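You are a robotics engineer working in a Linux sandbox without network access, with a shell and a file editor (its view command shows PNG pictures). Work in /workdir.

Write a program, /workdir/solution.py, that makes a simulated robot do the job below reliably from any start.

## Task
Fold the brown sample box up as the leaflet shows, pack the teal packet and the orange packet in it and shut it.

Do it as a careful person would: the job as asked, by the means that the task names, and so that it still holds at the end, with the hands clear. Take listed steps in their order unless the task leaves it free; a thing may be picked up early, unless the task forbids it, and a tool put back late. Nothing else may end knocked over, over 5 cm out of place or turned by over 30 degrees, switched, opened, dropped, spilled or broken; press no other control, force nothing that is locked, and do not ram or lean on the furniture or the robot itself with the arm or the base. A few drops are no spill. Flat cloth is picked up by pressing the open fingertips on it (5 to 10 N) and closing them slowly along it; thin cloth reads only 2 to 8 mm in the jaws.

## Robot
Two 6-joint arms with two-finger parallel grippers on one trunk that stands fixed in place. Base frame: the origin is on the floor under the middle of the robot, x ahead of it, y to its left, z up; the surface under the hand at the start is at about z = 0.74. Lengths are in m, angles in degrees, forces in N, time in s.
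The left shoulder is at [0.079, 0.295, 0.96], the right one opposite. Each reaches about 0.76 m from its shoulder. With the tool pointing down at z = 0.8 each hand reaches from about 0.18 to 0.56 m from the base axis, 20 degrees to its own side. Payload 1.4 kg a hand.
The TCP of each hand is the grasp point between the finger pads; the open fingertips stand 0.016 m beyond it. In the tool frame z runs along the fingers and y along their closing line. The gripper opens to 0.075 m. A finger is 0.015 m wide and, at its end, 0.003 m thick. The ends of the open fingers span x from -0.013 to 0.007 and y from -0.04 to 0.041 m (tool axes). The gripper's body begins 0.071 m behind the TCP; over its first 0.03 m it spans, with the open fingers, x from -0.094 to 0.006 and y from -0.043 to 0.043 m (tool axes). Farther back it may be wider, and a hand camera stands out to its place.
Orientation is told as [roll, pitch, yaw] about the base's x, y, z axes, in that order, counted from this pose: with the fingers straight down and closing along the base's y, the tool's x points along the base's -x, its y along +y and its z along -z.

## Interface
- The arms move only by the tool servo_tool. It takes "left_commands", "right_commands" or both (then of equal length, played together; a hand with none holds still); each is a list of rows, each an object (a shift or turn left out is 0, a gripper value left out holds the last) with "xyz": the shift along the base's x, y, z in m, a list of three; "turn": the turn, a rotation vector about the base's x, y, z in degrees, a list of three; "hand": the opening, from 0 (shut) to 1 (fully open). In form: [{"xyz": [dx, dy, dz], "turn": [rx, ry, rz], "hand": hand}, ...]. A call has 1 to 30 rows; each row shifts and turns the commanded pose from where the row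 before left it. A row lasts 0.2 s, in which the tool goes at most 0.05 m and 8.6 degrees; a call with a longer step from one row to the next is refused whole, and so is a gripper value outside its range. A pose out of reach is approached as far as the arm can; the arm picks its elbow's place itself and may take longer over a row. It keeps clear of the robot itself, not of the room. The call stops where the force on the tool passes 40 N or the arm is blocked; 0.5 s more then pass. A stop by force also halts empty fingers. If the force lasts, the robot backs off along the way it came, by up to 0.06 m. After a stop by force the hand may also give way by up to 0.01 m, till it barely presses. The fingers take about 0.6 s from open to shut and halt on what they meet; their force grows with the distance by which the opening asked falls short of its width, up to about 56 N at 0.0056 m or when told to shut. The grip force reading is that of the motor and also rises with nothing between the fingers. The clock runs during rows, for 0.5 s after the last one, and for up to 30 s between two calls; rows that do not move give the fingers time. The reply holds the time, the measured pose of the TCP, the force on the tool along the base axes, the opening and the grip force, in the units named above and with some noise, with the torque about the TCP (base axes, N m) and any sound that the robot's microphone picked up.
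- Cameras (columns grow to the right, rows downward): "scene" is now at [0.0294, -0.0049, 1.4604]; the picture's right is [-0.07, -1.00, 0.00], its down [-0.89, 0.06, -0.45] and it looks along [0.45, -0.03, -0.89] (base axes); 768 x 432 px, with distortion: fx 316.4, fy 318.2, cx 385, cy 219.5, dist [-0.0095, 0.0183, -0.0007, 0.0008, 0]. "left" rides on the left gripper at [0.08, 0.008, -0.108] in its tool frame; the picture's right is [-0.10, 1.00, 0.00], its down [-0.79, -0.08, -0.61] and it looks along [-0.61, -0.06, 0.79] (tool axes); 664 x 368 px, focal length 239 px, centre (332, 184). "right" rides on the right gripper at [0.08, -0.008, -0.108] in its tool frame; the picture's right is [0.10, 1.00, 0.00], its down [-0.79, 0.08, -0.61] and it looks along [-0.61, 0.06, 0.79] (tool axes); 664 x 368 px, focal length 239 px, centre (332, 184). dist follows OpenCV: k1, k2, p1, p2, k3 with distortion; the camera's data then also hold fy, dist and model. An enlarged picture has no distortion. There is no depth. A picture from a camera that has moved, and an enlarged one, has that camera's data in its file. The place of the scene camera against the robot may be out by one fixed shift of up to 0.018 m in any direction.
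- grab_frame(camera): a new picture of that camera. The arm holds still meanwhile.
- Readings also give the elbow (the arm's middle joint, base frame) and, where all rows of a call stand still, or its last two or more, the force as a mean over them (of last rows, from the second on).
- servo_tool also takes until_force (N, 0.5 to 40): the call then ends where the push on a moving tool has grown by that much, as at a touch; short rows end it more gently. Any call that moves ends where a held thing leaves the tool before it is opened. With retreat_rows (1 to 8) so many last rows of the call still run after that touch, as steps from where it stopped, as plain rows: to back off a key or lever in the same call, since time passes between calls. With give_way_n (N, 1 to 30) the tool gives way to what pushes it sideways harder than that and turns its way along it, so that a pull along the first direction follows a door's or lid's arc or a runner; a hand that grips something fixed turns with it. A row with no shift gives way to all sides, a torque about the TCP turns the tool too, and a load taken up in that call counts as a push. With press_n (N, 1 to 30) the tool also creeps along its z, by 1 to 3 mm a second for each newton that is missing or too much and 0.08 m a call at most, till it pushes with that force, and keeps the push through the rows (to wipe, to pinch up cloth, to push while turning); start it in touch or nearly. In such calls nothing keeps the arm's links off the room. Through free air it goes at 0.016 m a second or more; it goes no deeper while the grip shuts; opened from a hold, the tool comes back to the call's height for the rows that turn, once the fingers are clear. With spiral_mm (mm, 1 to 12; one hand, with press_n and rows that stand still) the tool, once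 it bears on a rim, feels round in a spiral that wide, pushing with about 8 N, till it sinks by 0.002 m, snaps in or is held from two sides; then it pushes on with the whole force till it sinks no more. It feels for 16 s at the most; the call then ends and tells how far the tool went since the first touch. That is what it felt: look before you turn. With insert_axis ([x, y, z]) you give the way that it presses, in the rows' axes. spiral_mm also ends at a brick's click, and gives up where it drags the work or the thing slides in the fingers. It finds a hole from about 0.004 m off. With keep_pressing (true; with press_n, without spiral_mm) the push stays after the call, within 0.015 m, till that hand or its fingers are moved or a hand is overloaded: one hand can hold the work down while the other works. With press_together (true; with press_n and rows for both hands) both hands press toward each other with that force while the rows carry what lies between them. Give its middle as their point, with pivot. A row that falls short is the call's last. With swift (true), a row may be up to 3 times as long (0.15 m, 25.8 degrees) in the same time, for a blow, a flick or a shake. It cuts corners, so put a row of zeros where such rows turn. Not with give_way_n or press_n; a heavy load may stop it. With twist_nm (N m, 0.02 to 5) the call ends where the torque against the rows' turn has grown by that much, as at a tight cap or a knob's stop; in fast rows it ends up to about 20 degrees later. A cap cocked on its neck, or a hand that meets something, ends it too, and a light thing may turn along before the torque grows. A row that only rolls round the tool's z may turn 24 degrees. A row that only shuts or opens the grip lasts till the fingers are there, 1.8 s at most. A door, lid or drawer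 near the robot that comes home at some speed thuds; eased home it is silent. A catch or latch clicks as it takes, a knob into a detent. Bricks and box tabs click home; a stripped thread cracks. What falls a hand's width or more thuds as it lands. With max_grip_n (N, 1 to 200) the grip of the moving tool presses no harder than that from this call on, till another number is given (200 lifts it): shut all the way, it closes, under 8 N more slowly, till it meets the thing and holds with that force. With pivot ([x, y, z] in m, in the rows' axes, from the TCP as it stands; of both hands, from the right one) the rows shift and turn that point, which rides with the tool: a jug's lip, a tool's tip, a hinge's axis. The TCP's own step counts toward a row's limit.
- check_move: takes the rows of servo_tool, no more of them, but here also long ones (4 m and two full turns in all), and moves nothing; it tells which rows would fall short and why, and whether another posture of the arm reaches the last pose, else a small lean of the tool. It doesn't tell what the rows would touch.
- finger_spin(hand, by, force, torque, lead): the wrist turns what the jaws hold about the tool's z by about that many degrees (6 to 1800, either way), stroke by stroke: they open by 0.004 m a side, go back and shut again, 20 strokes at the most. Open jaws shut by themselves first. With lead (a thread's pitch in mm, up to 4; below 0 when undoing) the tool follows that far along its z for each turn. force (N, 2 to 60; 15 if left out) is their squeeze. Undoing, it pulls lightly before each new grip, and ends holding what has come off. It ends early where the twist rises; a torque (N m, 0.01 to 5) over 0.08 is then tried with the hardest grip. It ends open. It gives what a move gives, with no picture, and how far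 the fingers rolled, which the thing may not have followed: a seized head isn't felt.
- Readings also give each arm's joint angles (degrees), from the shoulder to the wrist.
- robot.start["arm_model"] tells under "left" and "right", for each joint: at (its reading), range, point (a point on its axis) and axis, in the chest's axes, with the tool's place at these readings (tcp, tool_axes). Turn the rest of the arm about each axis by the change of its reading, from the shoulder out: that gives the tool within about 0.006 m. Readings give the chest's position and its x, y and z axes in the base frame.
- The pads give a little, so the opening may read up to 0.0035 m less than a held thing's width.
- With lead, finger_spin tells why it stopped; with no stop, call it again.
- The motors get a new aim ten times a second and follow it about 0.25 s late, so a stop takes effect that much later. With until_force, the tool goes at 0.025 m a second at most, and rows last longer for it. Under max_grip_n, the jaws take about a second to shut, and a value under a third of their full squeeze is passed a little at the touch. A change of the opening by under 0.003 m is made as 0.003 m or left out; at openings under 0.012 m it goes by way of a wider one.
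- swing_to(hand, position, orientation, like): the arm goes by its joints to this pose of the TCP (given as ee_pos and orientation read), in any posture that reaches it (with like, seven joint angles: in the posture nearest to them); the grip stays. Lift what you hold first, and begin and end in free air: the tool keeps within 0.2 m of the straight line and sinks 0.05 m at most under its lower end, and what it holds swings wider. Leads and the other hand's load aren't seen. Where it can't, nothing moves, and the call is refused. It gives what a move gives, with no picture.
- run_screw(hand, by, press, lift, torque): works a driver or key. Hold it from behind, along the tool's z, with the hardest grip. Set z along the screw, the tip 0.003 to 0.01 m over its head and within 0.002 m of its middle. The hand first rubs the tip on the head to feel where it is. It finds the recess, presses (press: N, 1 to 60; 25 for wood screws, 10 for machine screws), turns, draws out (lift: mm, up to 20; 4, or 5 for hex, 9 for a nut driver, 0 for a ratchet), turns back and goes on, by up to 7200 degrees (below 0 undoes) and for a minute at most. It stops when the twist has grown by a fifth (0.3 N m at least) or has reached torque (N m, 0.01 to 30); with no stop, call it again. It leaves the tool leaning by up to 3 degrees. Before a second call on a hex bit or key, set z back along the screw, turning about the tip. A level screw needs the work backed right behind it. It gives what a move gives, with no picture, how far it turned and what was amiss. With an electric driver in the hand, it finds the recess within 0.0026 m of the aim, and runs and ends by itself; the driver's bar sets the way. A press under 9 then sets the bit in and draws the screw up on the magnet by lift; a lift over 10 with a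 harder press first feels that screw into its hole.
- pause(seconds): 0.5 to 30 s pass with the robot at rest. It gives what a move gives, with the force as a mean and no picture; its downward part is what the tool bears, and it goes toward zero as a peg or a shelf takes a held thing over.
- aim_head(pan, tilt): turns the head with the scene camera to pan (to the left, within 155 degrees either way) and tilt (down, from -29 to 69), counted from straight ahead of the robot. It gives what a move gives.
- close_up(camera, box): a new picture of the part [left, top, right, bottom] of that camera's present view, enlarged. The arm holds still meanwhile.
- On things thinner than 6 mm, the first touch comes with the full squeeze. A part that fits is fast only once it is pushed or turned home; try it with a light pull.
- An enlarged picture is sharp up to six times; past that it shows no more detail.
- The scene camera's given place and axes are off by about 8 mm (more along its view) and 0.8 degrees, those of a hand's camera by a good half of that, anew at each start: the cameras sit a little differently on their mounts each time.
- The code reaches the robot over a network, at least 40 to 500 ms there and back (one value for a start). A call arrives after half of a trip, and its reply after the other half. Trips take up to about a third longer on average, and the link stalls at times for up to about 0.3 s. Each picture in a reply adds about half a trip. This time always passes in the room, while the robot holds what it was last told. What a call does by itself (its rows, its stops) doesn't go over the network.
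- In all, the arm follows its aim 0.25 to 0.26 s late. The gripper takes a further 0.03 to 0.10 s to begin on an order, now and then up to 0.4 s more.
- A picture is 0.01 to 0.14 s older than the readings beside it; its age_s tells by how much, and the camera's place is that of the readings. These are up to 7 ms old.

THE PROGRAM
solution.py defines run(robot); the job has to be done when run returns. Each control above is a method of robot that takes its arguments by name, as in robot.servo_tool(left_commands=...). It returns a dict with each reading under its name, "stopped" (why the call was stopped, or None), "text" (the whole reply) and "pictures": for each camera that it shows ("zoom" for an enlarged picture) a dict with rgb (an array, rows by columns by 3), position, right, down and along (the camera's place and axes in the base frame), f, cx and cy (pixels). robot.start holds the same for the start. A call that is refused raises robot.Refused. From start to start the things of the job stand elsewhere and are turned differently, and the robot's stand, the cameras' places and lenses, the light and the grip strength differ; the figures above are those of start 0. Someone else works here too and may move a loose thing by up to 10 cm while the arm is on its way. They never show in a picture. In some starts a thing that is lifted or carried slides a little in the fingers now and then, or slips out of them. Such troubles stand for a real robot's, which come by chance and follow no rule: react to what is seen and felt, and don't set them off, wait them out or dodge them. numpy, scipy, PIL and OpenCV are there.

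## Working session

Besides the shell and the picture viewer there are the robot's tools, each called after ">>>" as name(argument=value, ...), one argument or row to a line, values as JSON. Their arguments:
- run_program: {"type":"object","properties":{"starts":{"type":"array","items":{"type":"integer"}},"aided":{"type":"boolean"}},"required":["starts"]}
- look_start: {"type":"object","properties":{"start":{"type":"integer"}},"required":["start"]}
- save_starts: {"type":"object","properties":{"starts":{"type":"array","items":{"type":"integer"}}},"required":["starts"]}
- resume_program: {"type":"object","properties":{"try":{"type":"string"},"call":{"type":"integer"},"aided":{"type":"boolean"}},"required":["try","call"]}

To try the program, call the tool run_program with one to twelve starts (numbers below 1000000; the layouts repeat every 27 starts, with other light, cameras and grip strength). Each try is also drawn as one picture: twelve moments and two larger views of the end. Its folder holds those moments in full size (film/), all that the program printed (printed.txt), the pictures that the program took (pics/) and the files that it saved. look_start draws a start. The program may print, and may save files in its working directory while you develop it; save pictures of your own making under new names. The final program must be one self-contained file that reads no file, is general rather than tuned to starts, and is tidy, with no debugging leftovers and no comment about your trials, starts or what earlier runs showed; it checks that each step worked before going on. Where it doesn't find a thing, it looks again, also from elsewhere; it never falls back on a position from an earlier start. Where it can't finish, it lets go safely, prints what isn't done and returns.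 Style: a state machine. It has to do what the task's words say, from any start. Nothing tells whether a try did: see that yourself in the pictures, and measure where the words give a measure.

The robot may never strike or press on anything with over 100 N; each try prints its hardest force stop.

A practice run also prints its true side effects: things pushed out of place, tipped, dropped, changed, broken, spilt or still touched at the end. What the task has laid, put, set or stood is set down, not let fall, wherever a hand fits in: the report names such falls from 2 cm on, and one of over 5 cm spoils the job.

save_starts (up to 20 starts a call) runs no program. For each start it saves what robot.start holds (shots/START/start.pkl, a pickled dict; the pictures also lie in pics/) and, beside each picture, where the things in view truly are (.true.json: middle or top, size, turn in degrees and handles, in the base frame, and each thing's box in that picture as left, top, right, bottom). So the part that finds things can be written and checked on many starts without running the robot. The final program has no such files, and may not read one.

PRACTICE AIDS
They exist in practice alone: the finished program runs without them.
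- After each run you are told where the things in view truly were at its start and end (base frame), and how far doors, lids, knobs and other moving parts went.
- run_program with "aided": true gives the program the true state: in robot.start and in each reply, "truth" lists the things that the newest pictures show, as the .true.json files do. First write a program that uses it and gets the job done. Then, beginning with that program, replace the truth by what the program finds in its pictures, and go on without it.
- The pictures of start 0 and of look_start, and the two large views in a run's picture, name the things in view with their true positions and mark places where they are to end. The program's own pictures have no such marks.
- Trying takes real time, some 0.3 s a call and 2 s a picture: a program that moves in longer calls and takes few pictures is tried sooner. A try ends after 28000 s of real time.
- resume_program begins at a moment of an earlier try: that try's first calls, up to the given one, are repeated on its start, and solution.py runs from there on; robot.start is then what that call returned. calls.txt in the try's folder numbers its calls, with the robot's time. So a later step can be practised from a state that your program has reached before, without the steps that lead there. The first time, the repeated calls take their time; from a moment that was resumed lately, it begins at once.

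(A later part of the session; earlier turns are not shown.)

```bash
cd /workdir; wc -l src/*.py; cat src/a_head.py src/b_arm.py src/c_model.py
```

```text
   99 src/a_head.py
  173 src/b_arm.py
  135 src/c_model.py
  254 src/d_vision.py
  110 src/e_find.py
  231 src/f_rig.py
  129 src/g_plan.py
  167 src/h_work.py
  295 src/i_job.py
 1593 total
import itertools
import math

import cv2
import numpy as np
from scipy.optimize import least_squares
from scipy.spatial import ConvexHull, cKDTree
from scipy.spatial.distance import cdist
from scipy.spatial.transform import Rotation

UP = np.array([0.0, 0.0, 1.0])
TABLE = 0.74
MM = 0.001


class Trouble(Exception):
    """A step did not go as planned."""


# ---------------------------------------------------------------- geometry

def unit(v):
    v = np.asarray(v, float)
    return v / np.linalg.norm(v)


def twist(vector):
    return cv2.Rodrigues(np.array(vector, float))[0]


def twist_of(R):
    return Rotation.from_matrix(R).as_rotvec()


def turn(axis, degrees):
    return twist(unit(axis) * np.radians(degrees))


def heading(v):
    return np.degrees(np.arctan2(v[1], v[0]))


def toward(degrees):
    return turn(UP, degrees)[:, 0]


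def wrap(degrees):
    return (degrees + 180.0) % 360.0 - 180.0


def axes(z, y):
    """Tool axes with the fingers along z, closing as nearly along y as can be."""
    z = unit(z)
    y = unit(y - z * (z @ np.asarray(y, float)))
    return np.column_stack([np.cross(y, z), y, z])


def steps(start, end, size):
    """Even steps of at most that size, with both ends."""
    return np.linspace(start, end, 1 + max(1, math.ceil(np.abs(np.subtract(end, start)).max() / size)))


class Pose:
    """A place with axes, or the rigid motion that leads there."""

    def __init__(self, p=(0, 0, 0), R=np.eye(3)):
        self.p, self.R = np.array(p, float), np.array(R, float)

    @classmethod
    def about(cls, point, axis, degrees):
        R = turn(axis, degrees)
        return cls(point - R @ point, R)

    def __call__(self, points):
        return np.asarray(points) @ self.R.T + self.p

    def __matmul__(self, other):
        return Pose(self(other.p), self.R @ other.R)

    def __add__(self, shift):
        return Pose(self.p + shift, self.R)

    def inverse(self):
        return Pose(-self.p @ self.R, self.R.T)

    def back(self, distance):
        return self + -distance * self.R[:, 2]

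    def apart(self, other):
        """Distance (m) and angle (degrees) to another pose."""
        cosine = ((self.R * other.R).sum() - 1) / 2
        return np.linalg.norm(self.p - other.p), math.degrees(math.acos(min(1.0, max(-1.0, cosine))))

    def line_to(self, other, size=8 * MM):
        """Poses along the straight way to another, without this one."""
        distance, angle = self.apart(other)
        spin = twist_of(other.R @ self.R.T)
        return [Pose(self.p + (other.p - self.p) * t, twist(spin * t) @ self.R)
                for t in steps(0, 1, 1 / max(distance / size, angle / 4, 1))[1:]]


# ---------------------------------------------------------------- the arms

UPPER_ARM, FOREARM, WRIST, ELBOW_SET = 0.264, 0.25225, 0.074, 103.755
WRIST_IN_TOOL = np.array([-0.044, 0.0, -0.16625])
LOWEST = np.array([-120, -88, 14, -88, -88, -118.0])
HIGHEST = np.array([120, 118, 175, 88, 88, 118.0])
FRICTION_LAG = np.array([0.25, 0.85, 0.55, 0.5, 0.5, 0.35])
LINK_RADII = np.array([42, 46, 60, 72, 56, 46, 42, 42, 50, 44, 36, 40, 40]) * MM
BALL = np.array([unit(v) for v in itertools.product((-1, 0, 1), repeat=3) if any(v)])
TIP = 16 * MM
WIDE = 75 * MM


class Solid:
    """A convex piece of the hand, from rectangles (z, x from, x to, y from, y to) in mm along the tool."""

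    def __init__(self, *sections):
        self.corners = np.array([[x, y, z] for z, x0, x1, y0, y1 in sections
                                 for x in (x0, x1) for y in (y0, y1)]) * MM
        self.planes = np.unique(ConvexHull(self.corners).equations.round(6), axis=0)
        self.skin = np.unique(np.vstack([steps(a, b, 12 * MM) for a, b in itertools.combinations(self.corners, 2)
                                         if (np.abs(np.array([a, b]) @ self.planes[:, :3].T + self.planes[:, 3])
                                             < 1e-5).all(0).sum() > 1]).round(4), axis=0)

    def gap(self, points):
        return (self.planes[:, :3] @ points.T + self.planes[:, 3:]).max(0).min(initial=1.0)


FINGER = [Solid((16, -5, 7, 0, 3), (-19, -38, 7, 0, 15.7)), Solid((-19, -38, 7, 0, 15.7), (-71, -94, 7, 0, 35))]
BODY = [Solid((-71, -94, 6, -43, 43), (-101, -94, 6, -43, 43)),
        Solid((-101, -94, -12, -31, 31), (-118, -94, -12, -31, 31)),
        Solid((-118, -75, -13, -31, 31), (-200, -75, -13, -31, 31)),
        Solid((-90, 62, 100, -24, 24), (-130, 62, 100, -24, 24)),
        Solid((-105, -13, 70, -16, 16), (-130, -13, 70, -16, 16))]
FINGER_SKIN, BODY_SKIN = (np.vstack([solid.skin for solid in solids]) for solids in (FINGER, BODY))


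def hand_skin(pose, opening):
    finger = FINGER_SKIN + [0, opening / 2, 0]
    return pose(np.vstack([finger, finger * [1, -1, 1], BODY_SKIN]))


def hand_gaps(pose, opening, points):
    """How far the points keep from the fingers and from the rest of the hand."""
    local = (points - pose.p) @ pose.R
    local = local[(np.abs(local - [0, 0, -0.09]) < [0.14, 0.11, 0.15]).all(1)]
    beside = np.column_stack([local[:, 0], np.abs(local[:, 1]) - opening / 2, local[:, 2]])
    return min(solid.gap(beside) for solid in FINGER), min(solid.gap(local) for solid in BODY)


def tips_at(point, R):
    """The tool pose that has the middle of the fingertips at the point."""
    return Pose(point, R).back(TIP)


def spare(joints):
    """Degrees left to the nearest joint limit."""
    return -99.0 if joints is None else min((joints - LOWEST).min(), (HIGHEST - joints).min())


class Arm:
    """One arm: its kinematics, the errors found in its readings, and what it was last told.

    Joints (degrees) are azimuth, shoulder, elbow, wrist pitch, wrist side and roll, as they read.
    Poses are true ones unless they are called read.
    """

    def __init__(self, name, reply):
        self.name = name
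        self.side = 1 if name == "left" else -1
        self.foot = np.array([0.06, 0.3 * self.side, 0.96])
        self.errors = np.zeros(6)
        self.mount = Pose()
        self.edges = np.array([-FRICTION_LAG, FRICTION_LAG])
        self.take(reply)
        self.opening = self.width
        self.forget_aim()

    def take(self, reply):
        turned = Rotation.from_euler("xyz", reply[self.name + "_orientation"], degrees=True).as_matrix()
        self.read = Pose(reply[self.name + "_ee_pos"], turned @ np.diag([-1.0, 1.0, -1.0]))
        self.joints = self.solve(self.read, stretch=True)
        self.pose = self.pose_of(self.joints)
        self.width = reply[self.name + "_gripper_width"]

    def forget_aim(self):
        self.aim, self.wanted, self.way = self.read, self.joints, np.zeros(6)

    @property
    def goal(self):
        return self.pose_of(self.wanted)

    def chain(self, joints):
        """Elbow, end of the forearm, wrist centre and tool pose."""
        azimuth, shoulder, elbow, pitch, side, roll = np.radians(joints)
        ahead = np.array([math.cos(azimuth), math.sin(azimuth), 0.0])
        left = np.array([-ahead[1], ahead[0], 0.0])

        def rising(angle):
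            return ahead * math.cos(angle) + UP * math.sin(angle)

        slope = math.pi / 2 - shoulder - elbow - pitch
        first = self.foot + 0.02 * ahead + UPPER_ARM * rising(math.pi / 2 - shoulder)
        second = first + FOREARM * rising(math.radians(ELBOW_SET) - shoulder - elbow)
        centre = second + WRIST * rising(slope)
        z = rising(slope) * math.cos(side) + left * math.sin(side)
        x, y = rising(slope - math.pi / 2), left * math.cos(side) - rising(slope) * math.sin(side)
        R = np.array([x * math.cos(roll) + y * math.sin(roll), y * math.cos(roll) - x * math.sin(roll), z]).T
        return first, second, centre, Pose(centre - R @ WRIST_IN_TOOL, R)

    def solve(self, pose, stretch=False):
        """The joints for a read pose, or None where it is too far."""
        w = pose(WRIST_IN_TOOL) - self.foot
        azimuth = math.atan2(w[1], w[0])
        ahead = np.array([math.cos(azimuth), math.sin(azimuth), 0.0])
        x, y, z = pose.R.T
        side = math.asin(min(1.0, max(-1.0, z[1] * ahead[0] - z[0] * ahead[1])))
        slope = math.atan2(z[2], z @ ahead)
        slope -= 2 * math.pi * (slope > math.pi / 2)
        out, high = w @ ahead - 0.02 - WRIST * math.cos(slope), w[2] - WRIST * math.sin(slope)
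        span = math.hypot(out, high)
        cosine = (UPPER_ARM ** 2 + span ** 2 - FOREARM ** 2) / (2 * UPPER_ARM * span)
        if cosine > 1 and not stretch:
            return None
        upper = math.atan2(high, out) + math.acos(min(1.0, cosine))
        fore = math.atan2(high - UPPER_ARM * math.sin(upper), out - UPPER_ARM * math.cos(upper))
        plain = ahead * math.sin(slope) - UP * math.cos(slope)
        set_off = math.radians(ELBOW_SET - 90)
        return np.degrees([azimuth, math.pi / 2 - upper, set_off + upper - fore, fore - set_off - slope, side,
                           math.atan2(-y @ plain, x @ plain)])

    def pose_of(self, joints):
        return self.chain(joints + self.errors)[3]

    def joints_for(self, pose):
        joints = self.solve(pose)
        return None if joints is None else joints - self.errors

    def links(self, joints):
        """Points along the middle of the arm, from above the elbow to the motor that stands out from the wrist."""
        elbow, end, centre, _ = self.chain(joints + self.errors)
        square = turn(toward(joints[0] + 90), -90)
        knee = elbow + (end - elbow) * 0.14 + square @ (end - elbow) * 0.17
        motor = centre + square @ (centre - end)
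        return np.vstack([np.linspace(self.foot, elbow, 6)[3:], np.linspace(knee, end, 6),
                          np.linspace(end, centre, 3)[1:], np.linspace(centre, motor, 3)[1:]])

    def bodies(self, joints, opening):
        """The hand and forearm, each convex piece as a set of points."""
        fingers = [(solid.skin + [0, opening / 2, 0]) * [1, s, 1] for solid in FINGER for s in (1, -1)]
        pose, balls = self.pose_of(joints), self.links(joints)[:, None] + LINK_RADII[:, None, None] * BALL
        return [pose(piece) for piece in fingers + [solid.skin for solid in BODY]] + list(np.hstack([balls[1:], balls[:-1]]))

    def rows_to(self, joints):
        """The rows (mostly one) that bring the arm to these joints, led ahead by what friction holds back."""
        self.way = np.clip(self.way + (joints - self.wanted) / 0.15, -1, 1)
        self.wanted = joints
        lead = self.edges.mean(0) + self.way * (self.edges[1] - self.edges[0]) / 2
        before, self.aim = self.aim, self.chain(np.clip(joints + lead, LOWEST, HIGHEST))[3]
        shift, spin = self.aim.p - before.p, np.degrees(twist_of(self.aim.R @ before.R.T))
        count = 1 + int(max(np.linalg.norm(shift) / 0.048, np.linalg.norm(spin) / 8.4))
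        return [{"xyz": (shift / count).tolist(), "turn": (spin / count).tolist()} for _ in range(count)]

    def learn_lag(self):
        """In free air: note how far each joint stopped short, and turn those that went too far."""
        lag = self.solve(self.aim, stretch=True) - self.joints
        for edge, sign in zip(self.edges, (-1, 1)):
            sliding = self.way * sign > 0.9
            edge[sliding] = np.clip(lag, sign * FRICTION_LAG - 1.2, sign * FRICTION_LAG + 1.2)[sliding]
        short = self.wanted - self.joints
        self.way = np.where(np.abs(short) > 0.07, np.sign(short), 0.8 * self.way)

# ---------------------------------------------------------------- the carton

HALF = 1.5 * MM


class Panel:
    """One flat part of the blank. Its outline (mm) starts and ends at its hinge."""

    def __init__(self, parent, outward, outline):
        self.parent = parent
        self.outline = np.array([[x, y, 0.0] for x, y in outline]) * MM
        self.pivot = (self.outline[0] + self.outline[-1]) / 2
        self.outward = np.array([*outward, 0.0])
        self.axis = np.cross(self.outward, UP)
        hull = cv2.convexHull(np.float32(outline))[:, 0] * MM
        along = np.roll(hull, -1, 0) - hull
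        self.normals = along[:, ::-1] * [1, -1] / np.linalg.norm(along, axis=1)[:, None]
        self.offsets = (self.normals * hull).sum(1)
        low, high = self.outline.min(0), self.outline.max(0)
        grid = np.array([[x, y, 0.0] for x in steps(low[0], high[0], 7 * MM) for y in steps(low[1], high[1], 7 * MM)])
        rim = [steps(a, b, 5 * MM) for a, b in zip(self.outline, self.outline[1:])]
        self.dots = np.vstack([grid[self.covers(grid, -MM)], *rim])

    def covers(self, flat, rim=0.0):
        return (flat[:, :2] @ self.normals.T - self.offsets).max(1) < rim


def blank():
    """The blank with x to its right, y toward the lid and the middle of the base at the origin."""
    def even(half):
        return half + [(-x, y) for x, y in half[::-1]]

    panels = {"base": Panel(None, (0, 0), even([(71.5, -61.5), (71.5, 61.5)]))}
    for s, tag in ((1, "+"), (-1, "-")):
        def sided(points):
            return [(s * x, y) for x, y in points]

        side = "side" + tag
        panels[side] = Panel("base", (s, 0), sided([(71.5, -58.3), (118.5, -58.3), (118.5, 58.3), (71.5, 58.3)]))
        panels["front ear" + tag] = Panel(side, (0, -1), sided(
            [(74.1, -58.3), (74.1, -117.6), (106.5, -117.6), (116.8, -98), (116.8, -58.3)]))
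        panels["back ear" + tag] = Panel(side, (0, 1), sided(
            [(74.1, 58.3), (74.1, 114), (106.8, 114), (116.8, 94), (116.8, 58.3)]))
    panels["front"] = Panel("base", (0, -1), even([(72.6, -61.5), (72.6, -109.6)]))
    panels["top"] = Panel("front", (0, -1), even([(68.3, -109.6), (68.3, -116.5)]))
    panels["inner"] = Panel("top", (0, -1), even(
        [(65.3, -116.5), (65.3, -161.5), (56, -161.5), (54, -164.5), (23.5, -164.5), (21.5, -161.5)]))
    panels["back"] = Panel("base", (0, 1), even([(71.1, 61.5), (71.1, 109.6)]))
    panels["lid"] = Panel("back", (0, 1), even([(67.2, 109.6), (67.2, 222.7)]))
    panels["flap"] = Panel("lid", (0, 1), even([(61.5, 222.7), (50.6, 262.3)]))
    for s, tag in ((1, "+"), (-1, "-")):
        panels["wing" + tag] = Panel("lid", (s, 0), [(s * x, y) for x, y in [
            (67.2, 115.8), (74.2, 117.4), (83.2, 123.4), (93.3, 136.4), (106.5, 160.5), (106.5, 200.7), (67.2, 216)]])
    return panels


PANELS = blank()
NAMES = list(PANELS)
HINGES = NAMES[1:]
SLOTS = [np.array([[s * 20.7, -57, 0], [s * 57, -57, 0], [s * 57, -52.4, 0], [s * 20.7, -52.4, 0]]) * MM
         for s in (1, -1)]


def carried_by(name):
    """The panel and all that hangs on it."""
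    found = [name]
    for other in NAMES:
        if PANELS[other].parent in found:
            found.append(other)
    return found


class Carton:
    """Where the base lies and how far (degrees) each crease is folded."""

    def __init__(self, pose, angles=None):
        self.pose = pose
        self.angles = {**dict.fromkeys(HINGES, 0.0), **(angles or {})}
        self.frames = {"base": pose}
        for name in HINGES:
            panel = PANELS[name]
            self.frames[name] = self.frames[panel.parent] @ Pose.about(panel.pivot, panel.axis, self.angles[name])

    @classmethod
    def lying(cls, x, y, yaw, angles=None):
        return cls(Pose([x, y, TABLE + HALF], turn(UP, yaw)), angles)

    @property
    def yaw(self):
        return heading(self.pose.R[:, 0])

    def bent(self, angles):
        return Carton(self.pose, {**self.angles, **angles})

    def moved(self, motion):
        return Carton(motion @ self.pose, self.angles)

    def at(self, x, y, z=0.0):
        return self.on("base", x, y, z)

    def on(self, name, x, y, z=0.0):
        """The place in the room of a point (mm) given on the flat blank."""
        return self.frames[name](np.array([x, y, z]) * MM)

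    def hinge(self, name):
        """The middle and the axis of a crease in the room."""
        return self.frames[name](PANELS[name].pivot), self.frames[name].R @ PANELS[name].axis

    def corners(self, names=NAMES):
        return np.vstack([self.frames[n](PANELS[n].outline) for n in names])

    def dots(self, names=NAMES):
        return np.vstack([self.frames[n](PANELS[n].dots) for n in names])

    def pitched(self, y, degrees):
        """Tipped about the line across the blank at y (mm); above 0 the front rises."""
        return self.moved(Pose.about(self.at(0, y), -self.pose.R[:, 0], degrees))

    def laid(self):
        return Carton.lying(*self.pose.p[:2], self.yaw, self.angles)


def between(start, end, share=1.0, size=20.0):
    """Cartons along the way from one to another, some millimetres or degrees apart."""
    spin = twist_of(end.pose.R @ start.pose.R.T)
    a, b = (np.array(list(carton.angles.values())) for carton in (start, end))
    distance, angle = start.pose.apart(end.pose)
    span = max(distance / MM / 2, angle, np.abs(b - a).max(), 1.0)
    return [Carton(Pose(start.pose.p + (end.pose.p - start.pose.p) * t, twist(spin * t) @ start.pose.R),
                   dict(zip(HINGES, a + (b - a) * t))) for t in steps(0, share, size / span)]


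def through(cartons, size=20.0):
    return cartons[:1] + [c for a, b in zip(cartons, cartons[1:]) for c in between(a, b, size=size)[1:]]
```

```bash
cd /workdir; cat src/f_rig.py src/g_plan.py
```

```text
# ---------------------------------------------------------------- keeping clear

TRUNK = np.array([[x, y, z] for x in (-0.1, 0.145) for y in (-0.36, 0.36) for z in (0.86, 0.9)])
TRUNK_FRONT = 0.165
ROOMY = 0.02
ELBOW_ROOM = 0.012
NOTHING = np.zeros((0, 3))


class Obstacles:
    """The table, the robot's trunk, a cloud of points on the things and one on the other arm."""

    def __init__(self, corner, points=NOTHING, rival=NOTHING):
        self.corner, self.points, self.rival = corner, points, rival

    def plus(self, *clouds):
        return Obstacles(self.corner, np.vstack([self.points, *clouds]), self.rival)

    def beside(self, arm, postures, opening):
        """With that arm in each of these postures."""
        bodies = [body for joints in postures for body in arm.bodies(joints, opening)]
        return Obstacles(self.corner, self.points, np.vstack([self.rival, *bodies]))

    def above_table(self, points):
        return np.max([points[:, 2] - TABLE, self.corner[0] - points[:, 0], self.corner[1] - points[:, 1]], axis=0)

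    def gaps(self, arm, joints, opening):
        """How far the fingers, and the rest of the arm, keep clear."""
        pose, links = arm.pose_of(joints), arm.links(joints)
        skin = hand_skin(pose, opening)
        fixed = np.minimum(self.above_table(skin), skin[:, 0] - TRUNK_FRONT)
        count = 2 * len(FINGER_SKIN)
        beyond = np.minimum(self.above_table(links), (links - TRUNK[-1])[:, ::2].max(1)) - LINK_RADII
        found = [(fixed[:count].min(), min(fixed[count:].min(), beyond.min()))]
        for points, room in ((self.points, 0.0), (self.rival, ELBOW_ROOM)):
            fingers, body = hand_gaps(pose, opening, points)
            found.append((fingers - room, min(body, (cdist(points, links) - LINK_RADII).min(initial=1.0)) - room))
        return np.min(found, axis=0)

    def gap(self, arm, joints, opening):
        return min(self.gaps(arm, joints, opening))


def route(arm, goal, obstacles, opening):
    """A path of joints from where the arm is to the goal that keeps clear of the obstacles."""
    ends = [(arm.pose_of(q), obstacles.gap(arm, q, opening)) for q in (arm.wanted, goal)]
    rng = np.random.default_rng(0)

    def clear(joints):
        pose = arm.pose_of(joints)
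        needed = min(ROOMY, *(gap - 2 * MM + 0.15 * max(0.0, pose.apart(end)[0] - 0.01) for end, gap in ends))
        return obstacles.gap(arm, joints, opening) > needed

    def above(pose, joints, daring):
        lifted = arm.joints_for(pose.back(rng.uniform(0, 0.08)) + UP * rng.uniform(0, 0.14)
                                + rng.normal(0, 0.08 * daring, 3))
        if spare(lifted) < 2:
            lifted = joints - [0, rng.uniform(4, 25), 0, 0, 0, 0]
        return np.clip(lifted + rng.normal(0, 8 * daring, 6), LOWEST + 2, HIGHEST - 2)

    found = []
    for attempt in range(600):
        stations = [arm.wanted, goal]
        if attempt:
            stations[1:1] = [above(pose, q, min(1.0, attempt / 200)) for (pose, _), q in zip(ends, stations)]
        if attempt > 30 and attempt % 2:
            stations.insert(2, np.clip((stations[1] + stations[2]) / 2 + rng.normal([0, -20, 0, 0, 0, 0], 15),
                                       LOWEST + 2, HIGHEST - 2))
        path = np.vstack([steps(a, b, 1.5)[1:] for a, b in zip(stations, stations[1:])])
        if all(clear(q) for q in rng.permutation(path)):
            found.append(path)
            if not attempt or len(found) == 3:
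                break
    if not found:
        raise Trouble(f"no free way for the {arm.name} arm")
    return min(found, key=len)


# ---------------------------------------------------------------- driving the robot

class Rig:
    """The robot with its two arms and three cameras, in true coordinates."""

    def __init__(self, robot):
        self.robot = robot
        self.left, self.right = self.arms = Arm("left", robot.start), Arm("right", robot.start)
        self.head_mount = Pose()
        self.greys = {}

    def other(self, arm):
        return self.left if arm is self.right else self.right

    def call(self, name, **arguments):
        try:
            reply = getattr(self.robot, name)(**arguments)
        except self.robot.Refused as refusal:
            raise Trouble(f"{name} was refused: {refusal}") from None
        if "left_ee_pos" in reply:
            for arm in self.arms:
                arm.take(reply)
        return reply

    def play(self, rows, **options):
        """Run each arm's rows together."""
        count = max(map(len, rows.values()))
        rows = {arm: own + [{"xyz": [0, 0, 0]}] * (count - len(own)) for arm, own in rows.items()}
        for first in range(0, count, 30):
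            reply = self.call("servo_tool", **options,
                              **{arm.name + "_commands": own[first:first + 30] for arm, own in rows.items()})
            if reply["stopped"] or "out of reach" in reply["text"]:
                for arm in rows:
                    arm.forget_aim()
                raise Trouble(f"a move was cut short ({reply['stopped'] or 'out of reach'})")

    def drive(self, paths, pace=1.0, openings=None):
        """Lead each arm along its path of joints, all ending together; pace 1 is about 0.15 m a second."""
        paths = {arm: np.vstack([arm.wanted, path]) for arm, path in paths.items()}
        lengths = {}
        for arm, path in paths.items():
            poses = [arm.pose_of(q) for q in path]
            strides = np.array([a.apart(b) for a, b in zip(poses, poses[1:])]) / [0.03, 6.0]
            strides = np.maximum(strides.max(1), np.abs(np.diff(path, axis=0)).max(1) / 7)
            lengths[arm] = np.cumsum([0, *(strides + 1e-6)])
        count = math.ceil(max(length[-1] for length in lengths.values()) / pace)
        rows = {}
        for arm, path in paths.items():
            marks = np.linspace(0, lengths[arm][-1], count + 1)[1:]
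            stations = np.column_stack([np.interp(marks, lengths[arm], joint) for joint in path.T])
            rows[arm] = [row for q in stations for row in arm.rows_to(q)]
            if openings and arm in openings:
                arm.opening = openings[arm]
                rows[arm][0]["hand"] = arm.opening / WIDE
        self.play(rows)

    def follow(self, arm, poses, pace=0.5, opening=None):
        """Lead the tool in straight lines through the poses."""
        poses = [arm.goal, *poses]
        path = [arm.joints_for(pose) for a, b in zip(poses, poses[1:]) for pose in a.line_to(b)]
        if min(map(spare, path)) < -1:
            raise Trouble(f"the {arm.name} arm cannot reach that far")
        self.drive({arm: path}, pace, None if opening is None else {arm: opening})

    def settle(self, arm, within=1.0 * MM):
        """Take out what the arm, in free air, has fallen short of its goal."""
        for _ in range(4):
            distance, angle = arm.pose.apart(arm.goal)
            if distance < within and angle < 700 * within:
                break
            arm.learn_lag()
            self.play({arm: arm.rows_to(arm.wanted)})

    def grip(self, arm, opening, **options):
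        arm.opening = opening
        self.play({arm: [{"hand": opening / WIDE}, {"xyz": [0, 0, 0]}]}, **options)

    def wait(self, seconds):
        self.call("pause", seconds=seconds)

    def swing(self, arm, joints):
        """Go by the robot's own joint move, which also sets what the motors are told."""
        pose = arm.chain(joints)[3]
        orientation = Rotation.from_matrix(pose.R @ np.diag([-1.0, 1.0, -1.0])).as_euler("xyz", degrees=True)
        self.call("swing_to", hand=arm.name, position=pose.p.tolist(), orientation=orientation.tolist())
        arm.aim, arm.wanted, arm.way = pose, joints, np.zeros(6)

    def view(self, camera, box=None):
        """A new picture with its camera put in its true place."""
        if box is None:
            picture = self.call("grab_frame", camera=camera)["pictures"][camera]
        else:
            picture = self.call("close_up", camera=camera, box=[int(v) for v in box])["pictures"]["zoom"]
        view = View(picture, self.greys.get(camera, (0.0, 0.05)))
        self.greys.setdefault(camera, view.grey)
        view.arm = next((arm for arm in self.arms if arm.name == camera), None)
        view.given = view.arm.read.inverse() @ view.camera if view.arm else view.camera
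        view.joints = view.arm.joints if view.arm else None
        view.place(self.camera_of(view))
        own = len(FINGER) * 2 + 1
        view.hide_behind([TRUNK] + [body for arm in self.arms
                                    for body in arm.bodies(arm.joints, arm.width)[:own if arm is view.arm else None]])
        return view

    def camera_of(self, view):
        if view.arm is None:
            return view.given @ self.head_mount
        return view.arm.pose_of(view.joints) @ view.given @ view.arm.mount


class Calibration:
    """Finds the errors of the joints' readings and of the cameras' mounts from views of the blank lying still."""

    ARM_DOUBT = [1.0, 2.0, 2.0, 3.0, 3.0, 3.0] + [0.004] * 3 + [0.01] * 3
    DOUBT = np.array(2 * ARM_DOUBT + [0.009] * 3 + [0.012] * 3 + [0.05, 0.05, 10.0])
    SLACK = np.diag([0.7 * MM] * 3 + [0.003] * 3) ** 2

    def __init__(self, rig, carton):
        self.rig, self.first, self.carton = rig, carton, carton
        self.state = np.zeros(len(self.DOUBT))
        self.sightings = {}

    def put(self, state):
        values = state * self.DOUBT
        for arm, own in zip(self.rig.arms, (values[:12], values[12:24])):
            arm.errors, arm.mount = own[:6], Pose(own[6:9], twist(own[9:]))
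        self.rig.head_mount = Pose(values[24:27], twist(values[27:30]))
        return Pose(self.first.pose.p + [*values[30:32], 0], turn(UP, values[32]) @ self.first.pose.R)

    def misfit(self, state):
        blank, misses = self.put(state), []
        for view, (camera, seen, weight) in self.sightings.items():
            expected = camera @ self.rig.camera_of(view).inverse() @ blank
            miss = weight @ np.concatenate([expected.p - seen.p, cv2.Rodrigues(expected.R @ seen.R.T)[0][:, 0]])
            misses.append(miss / (1 + miss @ miss / 40) ** 0.35)
        return np.concatenate([state, *misses])

    def sight(self, view, reaches):
        """Fit the blank in one view; tells whether it was found there."""
        view.place(self.rig.camera_of(view))
        fits = [refine(self.carton, [view], {"shift": 0.02, "turn": 5}, r) for r in (reaches, (4, 3, 2, 1.5, 1.5))]
        (match, count), (seen, covariance) = max(((agreement(fit[0], [view]), fit) for fit in fits), key=lambda f: f[0])
        self.sightings.pop(view, None)
        if match > 0.2 and count > 25:
            weight = np.linalg.cholesky(np.linalg.inv(covariance[:6, :6] + self.SLACK)).T
            self.sightings[view] = view.camera, seen.pose, weight
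        return view in self.sightings

    def solve(self):
        self.state = least_squares(self.misfit, self.state, method="lm", xtol=1e-4, ftol=1e-5).x
        self.carton = Carton(self.put(self.state))


# ---------------------------------------------------------------- choosing grips

PINCHED = 3 * MM
AJAR = 34 * MM
RUN_UP = 0.045


class Pinch:
    """The fingers on both faces of a panel, with their tips out (mm) from its crease and along it from its middle.

    They point at the crease but for the lean (degrees); flip tells which way round the hand is.
    """

    def __init__(self, arm, name, out, along, lean, flip):
        panel = PANELS[name]
        self.arm, self.name, self.choice = arm, name, (out, int(along), int(lean), flip)
        pointing = panel.axis * math.sin(math.radians(lean)) - panel.outward * math.cos(math.radians(lean))
        self.local = tips_at(panel.pivot + (panel.outward * out + panel.axis * along) * MM, axes(pointing, flip * UP))

    def on(self, carton):
        return carton.frames[self.name] @ self.local

    def entry(self, standing, first):
        """The pose for the first carton, shifted so that the panel, as it stands, lies midway between the fingers."""
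        pose = self.on(first)
        return pose + pose.R[:, 1] * (pose.R[:, 1] @ (self.on(standing).p - pose.p))

    def sweep(self, standing, plan):
        """The joints by which the arm takes this pinch and leads the carton through the plan."""
        poses = [self.entry(standing, plan[0]).back(RUN_UP)] + [self.on(carton) for carton in through(plan, 25)]
        return [joints for joints in map(self.arm.joints_for, poses) if joints is not None]

    def clear_of(self, carton):
        """The points of the carton that these fingers must not touch."""
        flat = [n for n in carried_by(self.name) if n == self.name or abs(carton.angles[n]) < 12]
        return carton.dots([n for n in NAMES if n not in flat])


def pinches(arm, name, outs, alongs, leans):
    return [Pinch(arm, name, *choice) for choice in itertools.product(outs, alongs, leans, (1, -1))]


class Stroke:
    """A way for the fingertips over the base, as (y, z, opening) in mm, that moves the panel named and all on it."""

    def __init__(self, arm, name, way, R, x=0.0):
        self.arm, self.fixed = arm, [n for n in NAMES if n not in carried_by(name)]
        self.local = [(tips_at(np.array([x, y, z]) * MM, R), opening * MM) for y, z, opening in way]

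    def on(self, carton):
        return [(carton.pose @ pose, opening) for pose, opening in self.local]

    def sweep(self, carton):
        return [self.arm.joints_for(pose) for pose, _ in self.on(carton)[::3]]

    def rate(self, carton, obstacles):
        obstacles = obstacles.plus(carton.dots(self.fixed))
        return ease(self.arm, [(pose, opening, obstacles) for pose, opening in self.on(carton)], 0.0)


def downward(leans):
    """Tool axes all round that lean so many degrees from straight down."""
    return [turn(toward(way), lean) @ axes(-UP, toward(spin))
            for lean in leans for way in range(0, 360 if lean else 1, 45) for spin in range(0, 360, 45)]


def ease(arm, stages, floor=-9.0):
    """How safely (1 or more is ample, 0 is at a limit) the arm passes stages of pose, opening and obstacles.

    The rating is given up once it falls under the floor.
    """
    score, path = 2.0, []
    for pose, _, _ in stages:
        path.append(arm.joints_for(pose))
        score = min(score, spare(path[-1]) / 8)
        if score <= floor:
            return score
    for joints, (_, opening, obstacles) in zip(path, stages):
        fingers, body = obstacles.gaps(arm, joints, opening)
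        score = min(score, (fingers - HALF) / 0.004, (body - HALF) / 0.012)
        if score <= floor:
            break
    return score


def easiest(options, rate, enough=1.2):
    """The first option rated as enough, or else the best one, with its rating."""
    best, top = None, -1.0
    for option in options:
        score = rate(option, top)
        if score > top:
            best, top = option, score
            if top >= enough:
                break
    return best, top


def best_pinch(options, cartons, obstacles, standing=None, enough=1.2):
    """The easiest pinch that leads the carton through these states, after being taken on the standing one."""
    cartons = through(cartons, 9)
    checked = [*cartons[-1:0:-3], cartons[0]]
    during = [obstacles.plus(options[0].clear_of(carton)) for carton in checked]
    before = standing and obstacles.plus(standing.dots())

    def rate(pinch, floor):
        score = 2.0
        for carton in checked + cartons:
            score = min(score, spare(pinch.arm.joints_for(pinch.on(carton))) / 8)
            if score <= floor:
                return score
        stages = [(pinch.on(carton), PINCHED, rest) for carton, rest in zip(checked, during)]
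        if standing:
            entry = pinch.entry(standing, cartons[0])
            stages += [(entry.back(way), AJAR, before) for way in (0, RUN_UP / 2, RUN_UP)]
        return min(score, ease(pinch.arm, stages, floor))

    return easiest(options, rate, enough)


def best_pin(arm, carton, spots, obstacles, shift=np.zeros(3), enough=1.3):
    """The easiest pose that presses on one of these spots (mm) where the table backs it, with room to shift."""
    places = [carton.at(x, y, 1.5) for x, y in spots]
    places = [place for place in places if (place[:2] - obstacles.corner).min() > 0.012]
    obstacles = obstacles.plus(carton.dots())
    options = [tips_at(place, R) for lean in (0, 15, 28) for R in downward([lean]) for place in places]
    return easiest(options, lambda pose, floor: ease(
        arm, [(pose + part * shift + z * UP, 0.0, obstacles) for part, z in ((0, 0.012), (1, 0.03))], floor), enough)
```

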